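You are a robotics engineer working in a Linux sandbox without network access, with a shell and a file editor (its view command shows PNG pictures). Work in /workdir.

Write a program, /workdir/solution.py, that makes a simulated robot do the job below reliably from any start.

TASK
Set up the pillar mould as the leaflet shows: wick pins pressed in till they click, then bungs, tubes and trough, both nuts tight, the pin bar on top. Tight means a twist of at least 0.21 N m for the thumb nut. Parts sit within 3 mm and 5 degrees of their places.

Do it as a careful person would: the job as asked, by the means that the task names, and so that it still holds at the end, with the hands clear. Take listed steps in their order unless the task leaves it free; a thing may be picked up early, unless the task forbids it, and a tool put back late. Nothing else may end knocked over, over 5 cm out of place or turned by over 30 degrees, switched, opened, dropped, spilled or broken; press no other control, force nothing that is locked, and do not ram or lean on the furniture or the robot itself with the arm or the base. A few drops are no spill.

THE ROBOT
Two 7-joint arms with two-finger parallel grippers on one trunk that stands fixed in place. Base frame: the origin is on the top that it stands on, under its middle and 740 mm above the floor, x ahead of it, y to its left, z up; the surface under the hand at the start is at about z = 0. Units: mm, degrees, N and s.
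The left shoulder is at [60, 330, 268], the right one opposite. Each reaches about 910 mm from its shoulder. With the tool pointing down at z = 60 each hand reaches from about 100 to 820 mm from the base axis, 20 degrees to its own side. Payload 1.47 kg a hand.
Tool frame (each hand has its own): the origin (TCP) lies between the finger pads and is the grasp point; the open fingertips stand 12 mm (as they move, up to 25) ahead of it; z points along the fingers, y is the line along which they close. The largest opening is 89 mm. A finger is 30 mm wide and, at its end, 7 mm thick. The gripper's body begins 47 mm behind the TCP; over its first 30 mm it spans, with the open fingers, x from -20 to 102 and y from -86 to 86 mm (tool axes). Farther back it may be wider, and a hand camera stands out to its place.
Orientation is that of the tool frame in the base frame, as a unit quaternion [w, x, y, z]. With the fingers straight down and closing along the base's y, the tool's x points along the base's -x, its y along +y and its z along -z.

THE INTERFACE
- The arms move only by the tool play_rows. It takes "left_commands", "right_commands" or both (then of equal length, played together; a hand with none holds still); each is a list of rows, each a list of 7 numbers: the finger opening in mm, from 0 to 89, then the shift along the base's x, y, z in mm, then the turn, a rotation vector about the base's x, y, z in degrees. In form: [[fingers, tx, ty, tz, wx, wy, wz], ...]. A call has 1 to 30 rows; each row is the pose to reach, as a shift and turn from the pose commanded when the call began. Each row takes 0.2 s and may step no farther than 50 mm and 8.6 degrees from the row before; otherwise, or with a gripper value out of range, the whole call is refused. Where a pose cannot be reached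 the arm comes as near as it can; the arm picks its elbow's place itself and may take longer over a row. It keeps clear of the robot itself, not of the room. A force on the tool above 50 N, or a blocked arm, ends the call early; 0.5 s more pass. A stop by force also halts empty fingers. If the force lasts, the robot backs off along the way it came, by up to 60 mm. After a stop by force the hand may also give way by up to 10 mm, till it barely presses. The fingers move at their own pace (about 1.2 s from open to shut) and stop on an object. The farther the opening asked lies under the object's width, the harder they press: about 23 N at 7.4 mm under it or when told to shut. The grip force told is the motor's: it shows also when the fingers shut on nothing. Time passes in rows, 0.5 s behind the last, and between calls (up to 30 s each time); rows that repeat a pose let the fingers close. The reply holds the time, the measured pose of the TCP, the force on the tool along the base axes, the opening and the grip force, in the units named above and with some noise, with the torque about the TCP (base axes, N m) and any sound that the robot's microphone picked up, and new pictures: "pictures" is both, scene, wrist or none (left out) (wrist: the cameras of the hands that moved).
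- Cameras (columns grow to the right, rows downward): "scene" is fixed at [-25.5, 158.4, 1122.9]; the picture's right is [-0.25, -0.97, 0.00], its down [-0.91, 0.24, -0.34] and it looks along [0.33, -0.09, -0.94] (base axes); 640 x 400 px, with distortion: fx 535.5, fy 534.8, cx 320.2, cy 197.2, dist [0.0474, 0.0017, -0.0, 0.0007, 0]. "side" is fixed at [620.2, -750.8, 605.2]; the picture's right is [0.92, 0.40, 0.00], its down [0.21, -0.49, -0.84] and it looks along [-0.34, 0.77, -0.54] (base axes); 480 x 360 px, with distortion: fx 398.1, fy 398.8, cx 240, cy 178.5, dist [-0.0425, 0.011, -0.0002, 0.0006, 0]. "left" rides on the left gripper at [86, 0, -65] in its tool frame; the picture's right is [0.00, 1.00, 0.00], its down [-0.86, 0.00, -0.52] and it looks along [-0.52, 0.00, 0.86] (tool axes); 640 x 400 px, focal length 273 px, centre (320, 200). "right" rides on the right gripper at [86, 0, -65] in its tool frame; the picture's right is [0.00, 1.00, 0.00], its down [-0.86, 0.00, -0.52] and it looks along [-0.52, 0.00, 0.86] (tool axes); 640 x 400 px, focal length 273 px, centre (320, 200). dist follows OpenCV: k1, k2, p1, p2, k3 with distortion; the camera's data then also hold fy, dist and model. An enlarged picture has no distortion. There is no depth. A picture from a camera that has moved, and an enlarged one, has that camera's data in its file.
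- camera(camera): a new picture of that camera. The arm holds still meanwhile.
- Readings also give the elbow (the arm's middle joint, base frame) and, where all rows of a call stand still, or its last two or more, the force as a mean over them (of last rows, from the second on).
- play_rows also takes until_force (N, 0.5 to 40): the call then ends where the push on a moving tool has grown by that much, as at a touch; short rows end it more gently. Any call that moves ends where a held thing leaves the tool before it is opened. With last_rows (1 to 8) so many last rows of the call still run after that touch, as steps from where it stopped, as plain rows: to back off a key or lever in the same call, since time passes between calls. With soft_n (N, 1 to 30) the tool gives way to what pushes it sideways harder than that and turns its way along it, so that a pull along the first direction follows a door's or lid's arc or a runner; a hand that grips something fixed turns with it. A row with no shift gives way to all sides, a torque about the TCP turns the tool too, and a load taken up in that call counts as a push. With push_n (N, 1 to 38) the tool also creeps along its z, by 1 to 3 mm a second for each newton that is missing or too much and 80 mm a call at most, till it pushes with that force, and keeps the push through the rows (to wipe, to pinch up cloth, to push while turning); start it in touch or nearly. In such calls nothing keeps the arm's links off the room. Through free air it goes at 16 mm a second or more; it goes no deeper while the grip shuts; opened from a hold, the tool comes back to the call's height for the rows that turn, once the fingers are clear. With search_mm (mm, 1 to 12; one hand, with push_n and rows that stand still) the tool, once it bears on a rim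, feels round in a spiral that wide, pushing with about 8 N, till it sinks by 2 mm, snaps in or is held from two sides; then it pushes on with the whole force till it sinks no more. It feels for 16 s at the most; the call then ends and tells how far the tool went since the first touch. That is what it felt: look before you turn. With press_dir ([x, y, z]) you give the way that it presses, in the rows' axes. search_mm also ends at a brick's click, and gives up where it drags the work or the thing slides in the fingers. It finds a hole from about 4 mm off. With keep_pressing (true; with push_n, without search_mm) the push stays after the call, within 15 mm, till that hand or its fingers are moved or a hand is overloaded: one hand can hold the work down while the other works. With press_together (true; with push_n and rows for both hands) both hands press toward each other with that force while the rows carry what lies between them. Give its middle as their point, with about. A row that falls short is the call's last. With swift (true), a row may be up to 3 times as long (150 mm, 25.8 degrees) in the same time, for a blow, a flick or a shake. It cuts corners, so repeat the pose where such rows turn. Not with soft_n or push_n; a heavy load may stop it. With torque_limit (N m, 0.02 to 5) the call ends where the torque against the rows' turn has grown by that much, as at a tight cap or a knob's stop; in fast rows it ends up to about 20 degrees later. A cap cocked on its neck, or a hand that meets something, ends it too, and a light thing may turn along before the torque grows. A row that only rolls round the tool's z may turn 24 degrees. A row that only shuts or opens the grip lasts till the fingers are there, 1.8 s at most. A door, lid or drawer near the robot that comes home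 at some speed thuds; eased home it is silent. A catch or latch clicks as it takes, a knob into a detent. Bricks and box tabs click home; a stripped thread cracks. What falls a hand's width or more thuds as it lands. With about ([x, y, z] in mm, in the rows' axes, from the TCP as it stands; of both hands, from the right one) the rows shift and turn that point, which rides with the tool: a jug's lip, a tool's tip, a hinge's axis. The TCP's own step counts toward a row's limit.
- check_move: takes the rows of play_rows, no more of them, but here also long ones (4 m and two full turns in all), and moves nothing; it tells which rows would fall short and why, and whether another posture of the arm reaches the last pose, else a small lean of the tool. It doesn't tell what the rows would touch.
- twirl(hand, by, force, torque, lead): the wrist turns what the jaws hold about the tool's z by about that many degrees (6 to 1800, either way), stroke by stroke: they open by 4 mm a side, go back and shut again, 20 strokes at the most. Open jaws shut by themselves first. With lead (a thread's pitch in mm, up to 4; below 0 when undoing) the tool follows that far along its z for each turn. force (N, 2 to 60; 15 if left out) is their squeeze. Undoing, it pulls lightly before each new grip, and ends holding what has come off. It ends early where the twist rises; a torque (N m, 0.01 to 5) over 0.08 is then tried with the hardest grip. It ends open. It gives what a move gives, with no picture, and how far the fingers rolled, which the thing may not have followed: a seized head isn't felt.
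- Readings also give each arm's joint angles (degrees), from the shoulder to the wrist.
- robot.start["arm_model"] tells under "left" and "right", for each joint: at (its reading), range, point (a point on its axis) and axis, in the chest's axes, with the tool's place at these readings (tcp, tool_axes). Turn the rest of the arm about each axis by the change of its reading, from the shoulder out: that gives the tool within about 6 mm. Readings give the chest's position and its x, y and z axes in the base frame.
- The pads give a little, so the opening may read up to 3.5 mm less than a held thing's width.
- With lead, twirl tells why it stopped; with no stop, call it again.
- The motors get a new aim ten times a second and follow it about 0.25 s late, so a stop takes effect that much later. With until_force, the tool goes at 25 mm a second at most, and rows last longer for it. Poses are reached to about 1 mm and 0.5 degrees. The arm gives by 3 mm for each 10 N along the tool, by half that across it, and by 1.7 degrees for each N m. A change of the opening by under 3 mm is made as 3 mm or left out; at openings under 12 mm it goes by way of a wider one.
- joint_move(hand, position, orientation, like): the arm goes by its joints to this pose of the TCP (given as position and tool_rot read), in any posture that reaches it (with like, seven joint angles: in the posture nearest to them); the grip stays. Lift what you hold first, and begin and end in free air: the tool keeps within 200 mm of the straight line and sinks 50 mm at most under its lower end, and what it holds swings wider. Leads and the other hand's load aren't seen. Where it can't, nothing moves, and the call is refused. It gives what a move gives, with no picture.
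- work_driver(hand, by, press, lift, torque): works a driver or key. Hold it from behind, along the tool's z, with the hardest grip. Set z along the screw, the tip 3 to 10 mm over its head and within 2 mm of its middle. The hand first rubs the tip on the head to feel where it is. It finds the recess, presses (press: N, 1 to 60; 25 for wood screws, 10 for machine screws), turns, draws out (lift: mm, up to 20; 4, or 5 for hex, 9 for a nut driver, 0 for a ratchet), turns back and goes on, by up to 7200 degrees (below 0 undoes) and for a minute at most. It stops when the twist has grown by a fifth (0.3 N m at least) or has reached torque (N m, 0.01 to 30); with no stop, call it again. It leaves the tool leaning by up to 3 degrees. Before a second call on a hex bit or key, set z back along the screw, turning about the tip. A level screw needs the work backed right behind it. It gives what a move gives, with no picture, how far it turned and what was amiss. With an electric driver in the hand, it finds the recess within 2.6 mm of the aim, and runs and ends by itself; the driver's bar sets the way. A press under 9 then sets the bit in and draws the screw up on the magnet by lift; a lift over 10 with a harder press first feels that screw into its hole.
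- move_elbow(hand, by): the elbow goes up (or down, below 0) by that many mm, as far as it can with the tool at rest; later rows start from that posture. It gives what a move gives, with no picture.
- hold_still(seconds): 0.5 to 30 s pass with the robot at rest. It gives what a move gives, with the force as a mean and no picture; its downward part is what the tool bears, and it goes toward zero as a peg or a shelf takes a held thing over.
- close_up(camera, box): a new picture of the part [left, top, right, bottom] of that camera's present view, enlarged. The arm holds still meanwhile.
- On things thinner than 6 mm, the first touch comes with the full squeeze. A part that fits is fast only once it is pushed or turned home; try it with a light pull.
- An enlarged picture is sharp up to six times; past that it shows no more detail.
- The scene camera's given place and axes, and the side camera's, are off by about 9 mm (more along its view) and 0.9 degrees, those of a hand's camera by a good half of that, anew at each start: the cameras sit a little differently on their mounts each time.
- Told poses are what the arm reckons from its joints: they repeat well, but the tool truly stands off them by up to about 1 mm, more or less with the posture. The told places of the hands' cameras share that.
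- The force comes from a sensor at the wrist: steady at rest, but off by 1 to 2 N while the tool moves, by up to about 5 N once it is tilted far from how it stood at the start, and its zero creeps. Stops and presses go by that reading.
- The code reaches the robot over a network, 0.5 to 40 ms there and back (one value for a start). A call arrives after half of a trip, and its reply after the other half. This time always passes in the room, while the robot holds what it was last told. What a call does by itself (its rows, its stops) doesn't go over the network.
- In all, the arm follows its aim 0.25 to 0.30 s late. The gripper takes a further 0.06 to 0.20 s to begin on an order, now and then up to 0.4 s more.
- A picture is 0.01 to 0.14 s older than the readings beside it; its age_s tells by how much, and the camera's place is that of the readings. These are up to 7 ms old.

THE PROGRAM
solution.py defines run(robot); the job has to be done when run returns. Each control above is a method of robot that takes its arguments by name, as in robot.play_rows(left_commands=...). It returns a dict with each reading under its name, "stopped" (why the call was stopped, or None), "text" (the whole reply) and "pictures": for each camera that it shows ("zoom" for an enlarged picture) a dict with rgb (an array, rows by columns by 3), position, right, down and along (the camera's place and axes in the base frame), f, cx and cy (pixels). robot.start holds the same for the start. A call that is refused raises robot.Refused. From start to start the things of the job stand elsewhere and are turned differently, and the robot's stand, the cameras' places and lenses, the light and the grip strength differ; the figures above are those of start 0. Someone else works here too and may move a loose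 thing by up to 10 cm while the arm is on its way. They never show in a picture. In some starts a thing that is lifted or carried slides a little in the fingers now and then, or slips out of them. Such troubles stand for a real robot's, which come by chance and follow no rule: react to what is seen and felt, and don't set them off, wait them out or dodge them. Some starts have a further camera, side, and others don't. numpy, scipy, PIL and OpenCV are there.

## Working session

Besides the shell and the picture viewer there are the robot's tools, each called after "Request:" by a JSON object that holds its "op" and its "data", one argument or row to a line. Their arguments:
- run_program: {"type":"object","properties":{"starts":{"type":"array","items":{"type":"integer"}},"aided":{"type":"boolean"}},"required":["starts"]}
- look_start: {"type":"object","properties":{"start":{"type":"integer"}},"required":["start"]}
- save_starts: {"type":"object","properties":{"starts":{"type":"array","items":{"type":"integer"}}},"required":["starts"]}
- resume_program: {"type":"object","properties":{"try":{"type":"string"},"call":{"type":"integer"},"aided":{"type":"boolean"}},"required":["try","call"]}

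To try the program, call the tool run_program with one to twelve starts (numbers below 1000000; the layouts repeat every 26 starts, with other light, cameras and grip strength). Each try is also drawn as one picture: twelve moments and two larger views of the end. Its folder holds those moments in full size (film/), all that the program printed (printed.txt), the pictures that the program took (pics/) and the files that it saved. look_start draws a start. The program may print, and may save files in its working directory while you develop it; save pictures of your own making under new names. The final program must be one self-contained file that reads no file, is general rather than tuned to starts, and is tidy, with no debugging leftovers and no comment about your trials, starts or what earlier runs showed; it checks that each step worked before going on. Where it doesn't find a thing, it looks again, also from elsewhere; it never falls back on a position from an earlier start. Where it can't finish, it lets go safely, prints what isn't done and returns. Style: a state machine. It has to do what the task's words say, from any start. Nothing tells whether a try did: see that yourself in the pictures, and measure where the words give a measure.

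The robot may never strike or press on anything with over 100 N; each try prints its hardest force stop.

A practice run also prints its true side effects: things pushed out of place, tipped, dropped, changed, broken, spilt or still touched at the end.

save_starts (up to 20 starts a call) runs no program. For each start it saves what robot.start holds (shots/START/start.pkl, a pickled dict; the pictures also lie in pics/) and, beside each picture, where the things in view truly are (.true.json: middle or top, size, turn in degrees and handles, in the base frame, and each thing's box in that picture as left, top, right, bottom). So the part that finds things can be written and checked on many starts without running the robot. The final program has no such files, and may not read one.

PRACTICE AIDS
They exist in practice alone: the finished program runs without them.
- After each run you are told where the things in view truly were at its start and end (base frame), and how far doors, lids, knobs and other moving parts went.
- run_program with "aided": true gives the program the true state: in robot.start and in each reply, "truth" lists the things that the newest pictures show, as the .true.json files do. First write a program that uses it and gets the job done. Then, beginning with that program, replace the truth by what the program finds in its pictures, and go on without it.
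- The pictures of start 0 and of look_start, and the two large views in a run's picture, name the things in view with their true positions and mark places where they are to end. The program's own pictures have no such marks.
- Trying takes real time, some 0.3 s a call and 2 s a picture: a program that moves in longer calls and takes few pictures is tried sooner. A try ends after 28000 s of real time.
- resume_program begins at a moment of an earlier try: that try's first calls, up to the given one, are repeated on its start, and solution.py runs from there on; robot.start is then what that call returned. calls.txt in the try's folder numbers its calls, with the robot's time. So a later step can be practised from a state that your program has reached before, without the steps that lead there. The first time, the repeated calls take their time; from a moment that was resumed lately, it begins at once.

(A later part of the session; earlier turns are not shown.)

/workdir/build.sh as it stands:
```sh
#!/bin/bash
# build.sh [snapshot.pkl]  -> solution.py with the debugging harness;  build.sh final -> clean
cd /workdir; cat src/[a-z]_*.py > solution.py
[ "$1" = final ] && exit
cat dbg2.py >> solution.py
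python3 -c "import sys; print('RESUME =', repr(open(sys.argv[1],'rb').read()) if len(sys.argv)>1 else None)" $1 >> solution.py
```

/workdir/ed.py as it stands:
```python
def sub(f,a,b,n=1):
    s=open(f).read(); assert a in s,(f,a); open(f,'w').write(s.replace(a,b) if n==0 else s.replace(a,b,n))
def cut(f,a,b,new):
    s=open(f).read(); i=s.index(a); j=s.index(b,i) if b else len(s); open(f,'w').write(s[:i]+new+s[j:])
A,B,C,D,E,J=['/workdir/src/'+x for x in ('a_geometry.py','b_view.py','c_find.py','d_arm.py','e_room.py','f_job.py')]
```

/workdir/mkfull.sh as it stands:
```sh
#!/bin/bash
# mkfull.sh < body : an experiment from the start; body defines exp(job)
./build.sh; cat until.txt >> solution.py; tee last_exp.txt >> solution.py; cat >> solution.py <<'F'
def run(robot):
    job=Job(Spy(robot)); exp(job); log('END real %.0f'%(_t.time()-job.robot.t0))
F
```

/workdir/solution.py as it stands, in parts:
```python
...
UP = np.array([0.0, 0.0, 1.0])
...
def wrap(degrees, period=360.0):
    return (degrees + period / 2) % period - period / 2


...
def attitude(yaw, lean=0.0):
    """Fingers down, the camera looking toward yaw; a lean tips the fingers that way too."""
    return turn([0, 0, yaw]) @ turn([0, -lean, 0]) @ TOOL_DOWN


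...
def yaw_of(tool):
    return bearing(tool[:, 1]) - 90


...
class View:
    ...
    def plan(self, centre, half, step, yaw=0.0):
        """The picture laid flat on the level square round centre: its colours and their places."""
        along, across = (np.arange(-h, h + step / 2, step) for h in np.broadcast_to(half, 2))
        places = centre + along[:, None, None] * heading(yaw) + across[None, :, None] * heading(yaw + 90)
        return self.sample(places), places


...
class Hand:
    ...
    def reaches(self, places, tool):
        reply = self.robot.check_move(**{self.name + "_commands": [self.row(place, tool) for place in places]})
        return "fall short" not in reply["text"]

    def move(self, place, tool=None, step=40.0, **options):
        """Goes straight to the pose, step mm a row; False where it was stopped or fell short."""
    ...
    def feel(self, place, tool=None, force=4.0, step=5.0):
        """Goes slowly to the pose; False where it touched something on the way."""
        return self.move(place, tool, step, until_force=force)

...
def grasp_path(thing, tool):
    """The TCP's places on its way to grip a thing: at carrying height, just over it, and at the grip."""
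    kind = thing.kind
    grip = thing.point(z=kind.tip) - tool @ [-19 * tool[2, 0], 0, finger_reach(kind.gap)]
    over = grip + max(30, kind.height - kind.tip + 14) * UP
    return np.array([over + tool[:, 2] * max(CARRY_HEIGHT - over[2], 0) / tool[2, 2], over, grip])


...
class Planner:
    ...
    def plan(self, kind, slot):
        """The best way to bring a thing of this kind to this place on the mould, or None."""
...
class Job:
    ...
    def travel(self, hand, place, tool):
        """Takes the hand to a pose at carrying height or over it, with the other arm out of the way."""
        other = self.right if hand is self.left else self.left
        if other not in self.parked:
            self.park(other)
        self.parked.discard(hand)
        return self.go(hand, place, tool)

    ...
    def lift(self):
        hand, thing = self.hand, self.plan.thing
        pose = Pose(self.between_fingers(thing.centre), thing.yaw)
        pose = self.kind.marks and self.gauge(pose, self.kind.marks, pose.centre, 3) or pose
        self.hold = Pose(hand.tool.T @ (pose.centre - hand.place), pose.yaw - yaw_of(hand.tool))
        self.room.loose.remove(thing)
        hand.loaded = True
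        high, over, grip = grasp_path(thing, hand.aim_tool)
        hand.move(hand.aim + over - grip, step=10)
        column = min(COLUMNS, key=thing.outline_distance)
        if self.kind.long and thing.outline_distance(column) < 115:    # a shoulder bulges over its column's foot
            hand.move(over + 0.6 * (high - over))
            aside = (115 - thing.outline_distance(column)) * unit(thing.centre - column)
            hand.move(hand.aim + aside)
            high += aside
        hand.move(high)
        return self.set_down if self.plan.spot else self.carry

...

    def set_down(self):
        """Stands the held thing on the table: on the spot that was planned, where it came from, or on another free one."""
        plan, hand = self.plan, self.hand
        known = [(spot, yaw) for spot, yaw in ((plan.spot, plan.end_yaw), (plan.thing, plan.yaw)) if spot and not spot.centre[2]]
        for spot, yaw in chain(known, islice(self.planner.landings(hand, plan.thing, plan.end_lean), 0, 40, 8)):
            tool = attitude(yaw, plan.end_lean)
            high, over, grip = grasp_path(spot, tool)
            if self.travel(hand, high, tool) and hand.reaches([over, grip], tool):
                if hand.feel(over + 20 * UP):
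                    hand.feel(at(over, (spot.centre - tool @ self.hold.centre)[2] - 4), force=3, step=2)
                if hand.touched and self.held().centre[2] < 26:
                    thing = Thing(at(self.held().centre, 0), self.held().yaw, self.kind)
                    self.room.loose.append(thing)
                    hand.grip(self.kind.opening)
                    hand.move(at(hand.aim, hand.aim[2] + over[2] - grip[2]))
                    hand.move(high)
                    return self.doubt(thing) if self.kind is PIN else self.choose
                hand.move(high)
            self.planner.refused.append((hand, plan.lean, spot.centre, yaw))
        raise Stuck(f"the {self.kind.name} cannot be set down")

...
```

```bash
cd /workdir && cut -c1-230 runs/057_start124/spy.txt | head -210
```

```text
1 joint_ r t223.3 [409.9, -28.7, 285.1] F[0.1, 0.0, 0.3] T[-0.01, 0.01, 0.0] g69.8 J[38, -3, 2, 111, 0, 72, -44]
2 hold_s r secon=0.5 t224.3 [409.8, -28.7, 285.0] F[0.0, 0.0, 0.2] T[0.0, 0.0, -0.01] g69.8 J[38, -3, 2, 111, 0, 72, -44]
3 play_r r t225.8 [409.9, -28.7, 285.0] F[-0.1, 0.4, 0.2] T[-0.05, -0.02, 0.0] g27.3 J[38, -3, 2, 111, 0, 72, -44]
4 close_ r
   # search bar 4 (407.2 -29.8 0 85.0)
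   # > approach -> grasp
5 check_ r
6 play_r r until=4.0 t232.8 [409.8, -28.1, 138.4] F[0.4, 0.0, 0.5] T[0.0, 0.06, 0.0] g27.3 J[38, 5, 3, 126, 0, 48, -44]
7 play_r r until=4.0 t236.6 [409.7, -28.0, 59.3] F[-0.2, -0.4, 0.3] T[0.07, -0.04, 0.0] g27.3 J[37, 14, 4, 130, -1, 36, -43]
8 close_ r
   # marks 8 r3.4 NONE
9 play_r r until=4.0 t237.4 [409.6, -28.0, 59.5] F[-0.1, -0.2, 0.3] T[0.04, -0.03, 0.0] g27.3 J[37, 14, 4, 130, -1, 36, -43]
10 play_r r until=3 t239.9 [409.3, -28.4, 29.9] F[0.0, -0.2, 0.0] T[0.03, -0.01, 0.0] g27.3 J[40, 18, 1, 130, 0, 31, -44]
11 play_r r t241.4 [409.4, -28.3, 30.0] F[0.1, 0.1, 0.3] T[-0.03, -0.02, 0.02] g16.0 J[40, 18, 1, 130, 0, 31, -44]
   # > grasp -> roll_over
12 play_r r t242.8 [409.3, -28.4, 29.9] F[-0.1, -0.3, 0.2] T[0.06, -0.01, 0.01] g26.5 J[40, 18, 1, 130, 0, 31, -44]
13 play_r r t243.5 [409.0, -27.5, 54.7] F[-0.4, -0.2, -0.5] T[0.03, -0.06, -0.01] g26.5 J[40, 15, 1, 130, 0, 35, -44]
14 play_r r t245.1 [409.0, -27.7, 54.8] F[0.1, 0.0, 0.2] T[0.0, 0.02, -0.01] g0.0 J[40, 15, 1, 130, 0, 35, -44]
15 play_r r t246.6 [419.3, -28.5, 54.7] F[0.0, 0.1, 0.5] T[-0.02, -0.01, 0.0] g0.0 J[39, 16, 1, 129, 0, 35, -45]
16 play_r r until=3 t248.8 [419.8, -28.3, 42.5] F[0.1, 0.1, 0.5] T[0.0, 0.0, 0.01] g0.0 J[39, 18, 1, 129, -1, 33, -45] ['stopped in row 9 (right hand): TOUCH']
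17 play_r r push_=6 press=[0, 0, -1] t251.5 [445.0, -30.7, 30.8] F[-0.2, -0.4, 0.3] T[0.06, -0.03, 0.0] g0.0 J[37, 22, 1, 125, 0, 33, -47]
18 play_r r t253.6 [444.8, -30.5, 285.6] F[0.0, 0.2, 0.6] T[-0.03, 0.0, -0.01] g0.0 J[35, 2, 2, 106, 0, 72, -47]
   # > roll_over -> hunt
19 joint_ r t258.5 [392.0, -136.2, 284.8] F[0.0, 0.0, 0.6] T[0.01, -0.01, -0.01] g0.0 J[26, -18, 4, 126, 1, 72, 128]
20 hold_s r secon=0.5 t259.5 [392.1, -136.1, 284.8] F[0.1, 0.0, 0.4] T[-0.01, 0.01, -0.01] g0.0 J[26, -18, 4, 126, 1, 72, 128]
21 play_r r t261.4 [392.1, -136.1, 284.7] F[-0.1, 0.1, 0.8] T[-0.02, -0.02, -0.01] g69.4 J[26, -18, 4, 126, 1, 72, 128]
22 close_ r
23 joint_ r t263.8 [513.7, -63.2, 285.4] F[0.1, 0.0, 0.7] T[0.01, 0.0, 0.0] g69.4 J[28, 9, 2, 96, 0, 74, 50]
24 hold_s r secon=0.5 t264.8 [513.5, -63.3, 285.7] F[0.1, 0.1, 0.5] T[0.0, 0.01, -0.01] g69.4 J[28, 9, 2, 96, 0, 74, 50]
25 close_ r
26 joint_ r t269.0 [299.1, -28.7, 285.2] F[0.2, -0.2, 0.2] T[0.04, 0.03, -0.01] g69.4 J[52, -18, 0, 126, 0, 72, -129]
27 hold_s r secon=0.5 t270.0 [299.2, -28.8, 285.1] F[0.1, -0.2, 0.2] T[0.04, 0.01, 0.0] g69.4 J[52, -18, 0, 126, 0, 72, -129]
28 close_ r
   # search bar 22 (422.4 -29.8 0 85.0)
   # search bar 22 NONE
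   #  locate bar [22, 25, 28] 422,-30,8/0
29 joint_ r t277.4 [402.2, -137.3, 284.8] F[-0.2, -0.2, 0.5] T[0.03, -0.04, 0.0] g69.4 J[26, -17, 3, 125, 1, 72, 129]
30 hold_s r secon=0.5 t278.4 [402.1, -137.3, 284.9] F[0.0, 0.1, 0.2] T[0.0, -0.02, 0.0] g69.4 J[26, -17, 3, 125, 1, 72, 129]
31 close_ r
32 joint_ r t280.8 [525.5, -67.3, 285.4] F[0.1, -0.1, 0.2] T[0.02, -0.02, 0.0] g69.4 J[28, 11, 2, 94, 0, 76, 50]
33 hold_s r secon=0.5 t281.8 [525.3, -67.4, 285.7] F[0.0, -0.1, 0.1] T[0.02, -0.02, -0.01] g69.4 J[28, 11, 2, 94, 0, 75, 50]
34 close_ r
35 joint_ r t286.1 [312.6, -28.6, 285.7] F[-0.1, -0.2, 0.5] T[0.04, -0.03, -0.01] g69.4 J[49, -16, 1, 124, 0, 72, -130]
36 hold_s r secon=0.5 t287.1 [312.6, -28.6, 285.5] F[0.1, -0.2, 0.5] T[0.03, -0.01, -0.01] g69.4 J[49, -16, 1, 124, 0, 72, -130]
37 close_ r
   # search bar 31 (421.4 -30.8 0 85.0)
   # search bar 31 NONE
   # NOTE locate bar [31, 34, 37] 421,-31,8/0
   # > hunt -> choose
   # PLAN bar 100.0 right (421.4 -30.8 0 85.0) lean 0.0 yaw 265 266 room 14.0 spot (437.4 -31.0 0 85.9) real 81 Plan end 0 low None
   # > choose -> approach
38 joint_ r t290.4 [421.2, -30.8, 285.3] F[0.1, 0.0, 0.3] T[0.01, 0.0, 0.0] g69.4 J[37, -2, 2, 109, 0, 72, -45]
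39 hold_s r secon=0.5 t291.4 [421.0, -30.7, 285.3] F[-0.1, -0.2, 0.2] T[0.02, -0.02, 0.0] g69.4 J[37, -2, 2, 109, 0, 72, -46]
40 play_r r t293.3 [421.0, -30.8, 285.1] F[-0.1, 0.0, 0.1] T[0.0, -0.03, 0.0] g26.9 J[37, -2, 2, 109, 0, 72, -46]
41 close_ r
   # search bar 41 (419.4 -32.8 0 85.0)
   # > approach -> grasp
42 check_ r
43 play_r r until=4.0 t300.3 [421.4, -30.0, 137.9] F[0.4, -0.1, 0.2] T[0.02, 0.05, 0.01] g26.9 J[36, 7, 3, 125, 0, 49, -45]
44 play_r r until=4.0 t304.0 [421.1, -31.0, 60.0] F[0.1, -0.1, 0.2] T[0.02, 0.0, -0.01] g26.9 J[39, 15, 0, 128, -1, 36, -45]
45 close_ r
   # marks 45 r3.4 -100:-0.7,1.8 -50:-0.6,1.7 0:-0.4,1.7 50:-0.2,1.6
46 play_r r until=4.0 t304.8 [421.3, -29.3, 60.2] F[-0.1, -0.4, 0.1] T[0.07, -0.04, 0.0] g26.9 J[39, 15, 1, 128, -1, 36, -44]
47 play_r r until=3 t307.3 [420.8, -29.2, 30.0] F[0.2, -0.1, 0.5] T[0.01, 0.02, -0.01] g26.9 J[39, 20, 1, 129, -1, 32, -44]
48 play_r r t308.9 [420.8, -29.4, 29.7] F[-0.1, -0.1, 0.1] T[0.01, -0.02, -0.01] g17.9 J[39, 20, 1, 129, 0, 32, -45]
   # > grasp -> lift
49 close_ r
   # marks 49 r3.4 -50:0.5,-0.4 0:0.5,-0.4 50:0.5,-0.4
50 play_r r t310.3 [421.0, -29.1, 60.1] F[0.2, -0.1, -0.2] T[0.02, 0.01, -0.01] g17.9 J[38, 15, 1, 128, 0, 36, -45]
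51 play_r r t312.0 [420.1, -29.2, 284.3] F[0.2, -0.1, -0.4] T[0.0, 0.03, 0.0] g17.9 J[37, -2, 3, 110, 0, 72, -45]
   # hold [-0.1  0.5 29.7] 179.87
   # > lift -> set_down
52 play_r r t312.7 [437.6, -30.8, 285.9] F[-0.4, -0.3, -0.2] T[0.06, -0.09, 0.0] g17.9 J[36, 0, 2, 107, 0, 72, -48]
53 check_ r
54 play_r r until=4.0 t319.3 [438.1, -30.8, 138.5] F[0.0, -0.2, 0.2] T[0.03, -0.01, 0.0] g13.3 J[36, 9, 3, 122, 0, 49, -47] ['heard: thud']
55 play_r r until=4.0 t319.6 [438.2, -30.7, 138.6] F[0.1, 0.1, 0.3] T[-0.01, -0.01, -0.01] g3.9 J[36, 9, 3, 122, 0, 49, -47] ['stopped in row 1 (right hand): the held thing left the tool; the commanded pose is now the measured one
56 play_r r t321.0 [438.1, -30.8, 138.7] F[-0.3, -0.3, -0.1] T[0.04, -0.05, 0.0] g26.9 J[36, 9, 3, 122, 0, 49, -47]
57 play_r r t322.3 [437.3, -30.9, 284.7] F[0.3, 0.2, 0.1] T[-0.03, 0.04, 0.01] g26.9 J[35, 0, 4, 107, 0, 72, -48]
   # > recover -> hunt
58 joint_ r t327.0 [416.2, -138.4, 285.0] F[-0.1, 0.1, -0.1] T[0.0, -0.03, 0.01] g26.9 J[24, -14, 4, 123, 1, 72, 129]
59 hold_s r secon=0.5 t328.0 [416.2, -138.4, 284.9] F[0.0, 0.0, 0.1] T[0.01, -0.01, 0.0] g26.9 J[24, -14, 4, 123, 1, 72, 129]
60 play_r r t329.7 [416.2, -138.3, 284.9] F[0.2, 0.1, 0.2] T[0.0, 0.03, 0.0] g69.8 J[24, -14, 4, 123, 1, 72, 129]
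61 close_ r
62 joint_ r t332.1 [541.1, -71.2, 285.5] F[0.0, -0.2, 0.2] T[0.03, 0.0, -0.01] g69.8 J[24, 13, 4, 91, -1, 76, 50]
63 hold_s r secon=0.5 t333.1 [540.8, -71.3, 285.4] F[0.0, -0.2, 0.3] T[0.03, 0.0, -0.01] g69.8 J[24, 13, 4, 91, -1, 76, 51]
64 close_ r
65 joint_ r t337.3 [328.4, -26.9, 285.1] F[0.1, -0.1, 0.3] T[0.02, 0.01, 0.0] g69.8 J[47, -14, 1, 122, 0, 72, -130]
66 hold_s r secon=0.5 t338.3 [328.6, -26.9, 285.0] F[0.2, -0.3, 0.5] T[0.04, 0.03, 0.0] g69.8 J[47, -14, 1, 122, 0, 72, -130]
67 close_ r
   # search bar 61 (439.7 -29.7 0 87.5)
   # search bar 61 NONE
   #  locate bar [61, 64, 67] 440,-30,8/0
68 joint_ r t345.9 [417.3, -136.7, 284.8] F[0.0, 0.0, 0.2] T[0.0, 0.0, 0.01] g69.8 J[26, -14, 2, 122, 1, 72, 130]
69 hold_s r secon=0.5 t346.9 [417.3, -136.7, 284.8] F[-0.1, -0.3, 0.3] T[0.03, -0.01, 0.0] g69.8 J[26, -14, 2, 122, 1, 72, 129]
70 close_ r
71 joint_ r t349.3 [541.8, -69.9, 285.0] F[-0.1, -0.1, 0.2] T[0.02, -0.03, 0.0] g69.8 J[26, 14, 3, 91, -1, 76, 51]
72 hold_s r secon=0.5 t350.3 [541.8, -69.9, 285.0] F[0.0, -0.3, 0.4] T[0.05, -0.01, 0.0] g69.8 J[26, 14, 3, 91, -1, 76, 50]
73 close_ r
74 joint_ r t354.6 [330.0, -26.4, 285.0] F[-0.2, -0.1, 0.4] T[0.01, -0.02, 0.01] g69.8 J[48, -14, 1, 122, 0, 72, -130]
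75 hold_s r secon=0.5 t355.6 [330.1, -26.3, 285.0] F[0.0, 0.0, 0.3] T[0.0, 0.0, 0.0] g69.8 J[48, -14, 1, 122, 0, 72, -130]
76 close_ r
   # search bar 70 (438.7 -30.7 0 87.5)
   # search bar 70 NONE
   # NOTE locate bar [70, 73, 76] 439,-31,8/0
   # > hunt -> choose
   # PLAN pin 100.0 left (314.8 276.9 6 109.0) lean 0.0 yaw 139 116 room 14.0 spot None real 171 Plan end 0 low None
   # > choose -> approach
77 joint_ r t360.1 [190.8, -687.4, 379.7] F[-0.1, -0.2, 0.2] T[0.03, -0.01, 0.0] g69.8 J[-71, -18, 1, 110, 0, 88, 0]
78 hold_s r secon=0.5 t361.1 [190.7, -687.4, 379.7] F[0.0, -0.2, 0.3] T[0.03, -0.01, 0.01] g69.8 J[-71, -18, 1, 110, 0, 88, 0]
79 joint_ l t362.8 [344.0, 270.6, 284.2] F[-0.8, -0.3, 0.5] T[0.05, -0.1, -0.01] g24.2 J[12, -37, 0, 140, 0, 77, -29]
80 hold_s r secon=0.5 t363.8 [190.7, -687.4, 379.7] F[-0.1, -0.2, 0.3] T[0.03, -0.01, 0.0] g69.8 J[-71, -18, 1, 110, 0, 88, 0]
81 play_r l t364.5 [314.8, 276.6, 284.5] F[-1.1, -0.2, 0.3] T[0.05, -0.14, 0.0] g24.2 J[12, -44, 0, 144, 0, 80, -29]
82 play_r l t365.5 [315.2, 276.6, 284.5] F[-0.9, -0.1, 0.5] T[0.03, -0.13, 0.0] g24.2 J[12, -44, 0, 144, 0, 80, -29]
83 close_ l
   # search block 83 (302.8 312.7 0 110.0)
   # > approach -> grasp
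84 check_ l
85 play_r l until=4.0 t370.8 [315.1, 277.0, 179.2] F[-1.0, -0.2, 0.3] T[0.03, -0.13, 0.0] g24.2 J[12, -41, 0, 160, 0, 61, -29]
86 close_ l
   # marks 86 r2.7 -80:0.3,-0.8 -40:-0.0,-0.4 0:0.1,0.2 40:-0.2,0.5
87 play_r l until=4.0 t371.6 [315.2, 277.0, 179.6] F[-0.9, -0.1, 0.5] T[0.02, -0.12, 0.0] g24.2 J[12, -41, 0, 160, 0, 61, -29]
88 play_r l until=3 t376.9 [314.9, 276.7, 108.3] F[-0.8, -0.1, 0.6] T[0.03, -0.1, 0.0] g24.2 J[12, -32, 0, 167, 0, 45, -29]
89 play_r l t378.5 [314.9, 276.7, 108.3] F[-0.8, -0.3, 0.3] T[0.06, -0.1, 0.01] g3.9 J[12, -32, 0, 167, 0, 45, -29]
   # > grasp -> lift
90 play_r l t380.6 [314.1, 277.2, 180.2] F[-0.8, -0.1, 0.1] T[0.03, -0.11, -0.01] g3.9 J[12, -41, 0, 160, 0, 62, -29]
91 play_r l t381.8 [314.8, 277.0, 284.9] F[-0.8, -0.2, -0.1] T[0.04, -0.11, 0.0] g3.9 J[12, -44, 0, 144, 0, 80, -29]
   # hold [  0.1   0.  102.3] 329.72
   # > lift -> carry
92 play_r l t382.5 [344.7, 270.7, 284.9] F[-0.7, -0.2, 0.1] T[0.04, -0.1, -0.01] g3.9 J[12, -37, 0, 140, 0, 77, -29]
93 joint_ l t383.8 [341.0, 101.1, 284.9] F[-0.7, -0.1, 0.1] T[0.03, -0.08, 0.0] g3.9 J[39, -22, 0, 130, 0, 73, -25]
94 hold_s r secon=0.5 t384.8 [190.7, -687.4, 379.7] F[-0.2, -0.1, 0.4] T[0.02, -0.03, 0.01] g69.8 J[-71, -18, 1, 110, 0, 88, 0]
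95 play_r l until=4.0 t389.1 [341.6, 101.4, 190.0] F[-0.9, -0.2, 0.4] T[0.05, -0.13, 0.0] g3.9 J[38, -18, 1, 142, 0, 56, -25]
96 close_ l
   # marks 96 r5.3 50:-0.4,0.3 100:-0.4,0.3
   # > carry -> insert
97 play_r l t389.9 [341.6, 101.3, 190.1] F[-1.1, -0.2, 0.2] T[0.04, -0.16, 0.0] g3.9 J[38, -18, 1, 142, 0, 56, -25]
98 play_r l until=4.0 t392.8 [341.1, 101.9, 129.9] F[-0.6, -0.1, 0.0] T[0.03, -0.08, -0.01] g3.9 J[38, -12, 1, 147, 0, 45, -25]
99 play_r l until=3 t394.7 [341.6, 101.6, 122.0] F[-0.8, 0.0, 0.4] T[0.01, -0.11, -0.01] g3.9 J[38, -11, 1, 148, 0, 43, -25] ['stopped in row 7 (left hand): TOUCH']
100 play_r l push_=8 press=[0, 0, -1] t396.0 [341.8, 100.7, 115.2] F[-2.1, -0.5, 6.5] T[0.05, 0.0, 0.0] g3.9 J[38, -10, 1, 148, 0, 42, -26]
101 play_r l push_=7 press=[0, 0, -1] t397.3 [342.0, 101.4, 115.1] F[-2.0, -0.7, 8.2] T[-0.03, 0.06, 0.0] g3.9 J[38, -10, 1, 148, 1, 41, -26]
102 play_r l push_=12 press=[0, 0, -1] t398.7 [341.8, 100.4, 114.9] F[-1.4, -0.5, 11.0] T[0.02, 0.0, 0.0] g3.9 J[38, -10, 1, 148, 0, 42, -25]
103 play_r l push_=15 press=[0, 0, -1] t400.0 [341.2, 101.4, 113.3] F[-3.2, -0.2, 13.0] T[0.01, 0.02, -0.01] g3.9 J[38, -10, 1, 148, 0, 41, -25] ['heard: snap']
   # > insert -> let_go
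104 play_r l t402.0 [341.1, 101.4, 113.3] F[-0.6, -0.3, 0.2] T[0.07, -0.08, 0.0] g24.2 J[38, -10, 1, 148, 0, 42, -25]
105 play_r l t403.3 [339.1, 104.6, 184.0] F[-0.8, -0.2, 0.3] T[0.05, -0.12, 0.0] g24.2 J[37, -18, 2, 143, 0, 56, -25]
106 play_r l t404.4 [338.8, 104.0, 284.5] F[-0.7, 0.0, 0.5] T[0.01, -0.1, 0.0] g24.2 J[37, -23, 2, 130, 0, 73, -26]
   # > let_go -> choose
   # PLAN pin -50.0 left (301.8 314.6 6 109.0) lean 0.0 yaw 139 116 room 14.0 spot None real 255 Plan end 0 low None
   # > choose -> approach
107 joint_ l t406.0 [331.9, 312.9, 284.9] F[-0.8, 0.1, 0.3] T[0.0, -0.1, -0.01] g24.2 J[4, -42, -1, 143, 0, 79, -37]
108 hold_s r secon=0.5 t407.0 [190.7, -687.4, 379.7] F[-0.1, -0.1, 0.0] T[0.01, -0.01, -0.01] g69.8 J[-71, -18, 1, 110, 0, 88, 0]
109 play_r l t407.8 [302.1, 314.4, 284.5] F[-0.8, -0.1, 0.6] T[0.03, -0.11, 0.0] g24.2 J[4, -48, -1, 146, 0, 82, -37]
110 play_r l t408.7 [302.6, 314.4, 284.7] F[-0.8, -0.1, 0.5] T[0.04, -0.1, 0.0] g24.2 J[4, -48, -1, 146, 0, 82, -37]
111 close_ l
   # search block 111 (302.8 312.6 0 110.0)
   # > approach -> grasp
112 check_ l
113 play_r l until=4.0 t414.0 [302.3, 314.7, 179.8] F[-0.7, 0.0, 0.5] T[0.01, -0.11, -0.01] g24.2 J[4, -46, -1, 162, 0, 64, -37]
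114 close_ l
   # marks 114 r2.7 -40:0.2,-0.6 40:-0.1,0.1 80:-0.2,0.4
115 play_r l until=4.0 t414.8 [302.0, 314.8, 179.5] F[-0.8, -0.1, 0.5] T[0.02, -0.11, 0.0] g24.2 J[4, -46, 0, 162, -1, 64, -36]
116 play_r l until=3 t420.2 [301.6, 314.8, 107.8] F[-0.7, -0.2, 0.6] T[0.06, -0.11, -0.01] g24.2 J[4, -38, -1, 171, -1, 47, -36]
117 play_r l t421.7 [301.5, 314.8, 107.7] F[-1.2, -0.4, 0.4] T[0.0, -0.06, -0.01] g3.9 J[4, -38, -1, 171, -1, 47, -36]
   # > grasp -> lift
118 play_r l t423.8 [301.0, 314.6, 180.1] F[-0.7, -0.2, 0.1] T[0.04, -0.1, 0.0] g3.9 J[5, -46, -1, 162, -1, 64, -36]
119 play_r l t425.0 [301.7, 314.4, 285.2] F[-0.8, -0.5, 0.7] T[0.09, -0.13, 0.0] g3.9 J[5, -48, -1, 146, -1, 82, -36]
   # hold [  0.8   0.  101.7] 330.01
   # > lift -> carry
120 play_r l t425.7 [331.8, 312.2, 285.3] F[-0.7, -0.2, 0.5] T[0.04, -0.1, 0.01] g3.9 J[5, -41, -1, 142, -1, 79, -36]
121 joint_ l t428.2 [330.8, -46.8, 284.6] F[-0.8, -0.3, 0.4] T[0.05, -0.1, -0.01] g3.9 J[50, -3, 4, 111, 0, 72, -10]
122 hold_s r secon=0.5 t429.2 [190.7, -687.3, 379.7] F[0.0, 0.2, -0.1] T[-0.04, 0.0, -0.01] g69.8 J[-71, -18, 1, 110, 0, 88, 0]
123 play_r l until=4.0 t434.3 [330.6, -47.8, 190.1] F[-1.1, -0.2, 0.3] T[0.05, -0.14, 0.0] g3.9 J[50, 1, 5, 122, 0, 57, -10]
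124 close_ l
   # marks 124 r5.3 -100:0.2,-0.2 -50:0.2,-0.3 0:0.2,-0.3
   # > carry -> insert
125 play_r l until=4.0 t437.5 [330.2, -47.9, 129.4] F[-0.9, -0.4, 0.1] T[0.08, -0.12, 0.0] g3.9 J[49, 6, 5, 127, 0, 47, -9]
126 play_r l until=3 t440.1 [330.1, -47.4, 114.4] F[-0.8, -0.1, 0.9] T[0.05, -0.12, 0.01] g3.9 J[49, 8, 5, 128, -1, 44, -9] ['stopped in row 10 (left hand): TOUCH']
127 play_r l push_=7 press=[0, 0, -1] t441.5 [330.6, -49.2, 114.1] F[-2.1, 0.0, 7.0] T[0.06, -0.02, 0.0] g3.9 J[50, 8, 5, 127, -1, 44, -8]
128 play_r l push_=12 press=[0, 0, -1] t442.8 [331.8, -48.8, 114.0] F[-1.7, -0.6, 11.4] T[0.08, -0.04, 0.0] g3.9 J[49, 8, 5, 127, -1, 44, -9]
129 play_r l push_=15 press=[0, 0, -1] t444.2 [329.5, -46.1, 111.0] F[-4.3, 4.2, 13.7] T[0.13, -0.07, 0.0] g3.9 J[49, 8, 5, 128, -1, 44, -9] ['heard: snap']
   # > insert -> let_go
130 play_r l t445.9 [329.3, -45.9, 111.0] F[-1.1, -0.3, 0.5] T[0.07, -0.14, 0.0] g24.2 J[49, 8, 5, 128, -1, 44, -9]
131 play_r l t447.3 [328.8, -44.9, 182.9] F[-0.8, -0.5, 0.3] T[0.09, -0.12, -0.01] g24.2 J[49, 2, 6, 122, 0, 56, -10]
132 play_r l t448.4 [329.2, -44.0, 285.0] F[-1.0, -0.3, 0.5] T[0.07, -0.14, 0.0] g24.2 J[48, -3, 6, 111, 0, 73, -10]
   # > let_go -> choose
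   # END real 327
```

```bash
cd /workdir && cat > e1.py <<'EOF'
from ed import *
sub(J,'''        hand.move(hand.aim + over - grip, step=10)
        column =''','''        hand.move(hand.aim + over - grip, step=10)
        if self.plan.spot and self.is_over(self.plan.spot, self.plan.end_yaw):
            return self.set_down
        column =''')
sub(J,'''    def set_down(self):
''','''    def is_over(self, spot, yaw):
        """Whether the held thing hangs so close over this spot that it can go there without being lifted high."""
        over = grasp_path(spot, attitude(yaw, self.plan.end_lean))[1]
        return np.linalg.norm(over - self.hand.aim) < 32 and abs(wrap(yaw - yaw_of(self.hand.aim_tool))) < 10

    def set_down(self):
''')
sub(J,'''            if self.travel(hand, high, tool) and hand.reaches([over, grip], tool):
                if hand.feel(over + 20 * UP):
''','''            low = self.is_over(spot, yaw)
            if (low or self.travel(hand, high, tool)) and hand.reaches([over, grip], tool):
                if hand.feel(over + (0 if low else 20) * UP, tool):
''')
EOF
python3 e1.py && (echo "SEED=1; CAP=4400; RATES={}"; cat inject.txt) | ./mkfull.sh && python3 -m py_compile solution.py && python3 -m pyflakes solution.py 2>/dev/null | head; grep -n "is_over" solution.py
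```

```text
1887:        if self.plan.spot and self.is_over(self.plan.spot, self.plan.end_yaw):
1967:    def is_over(self, spot, yaw):
1979:            low = self.is_over(spot, yaw)
```

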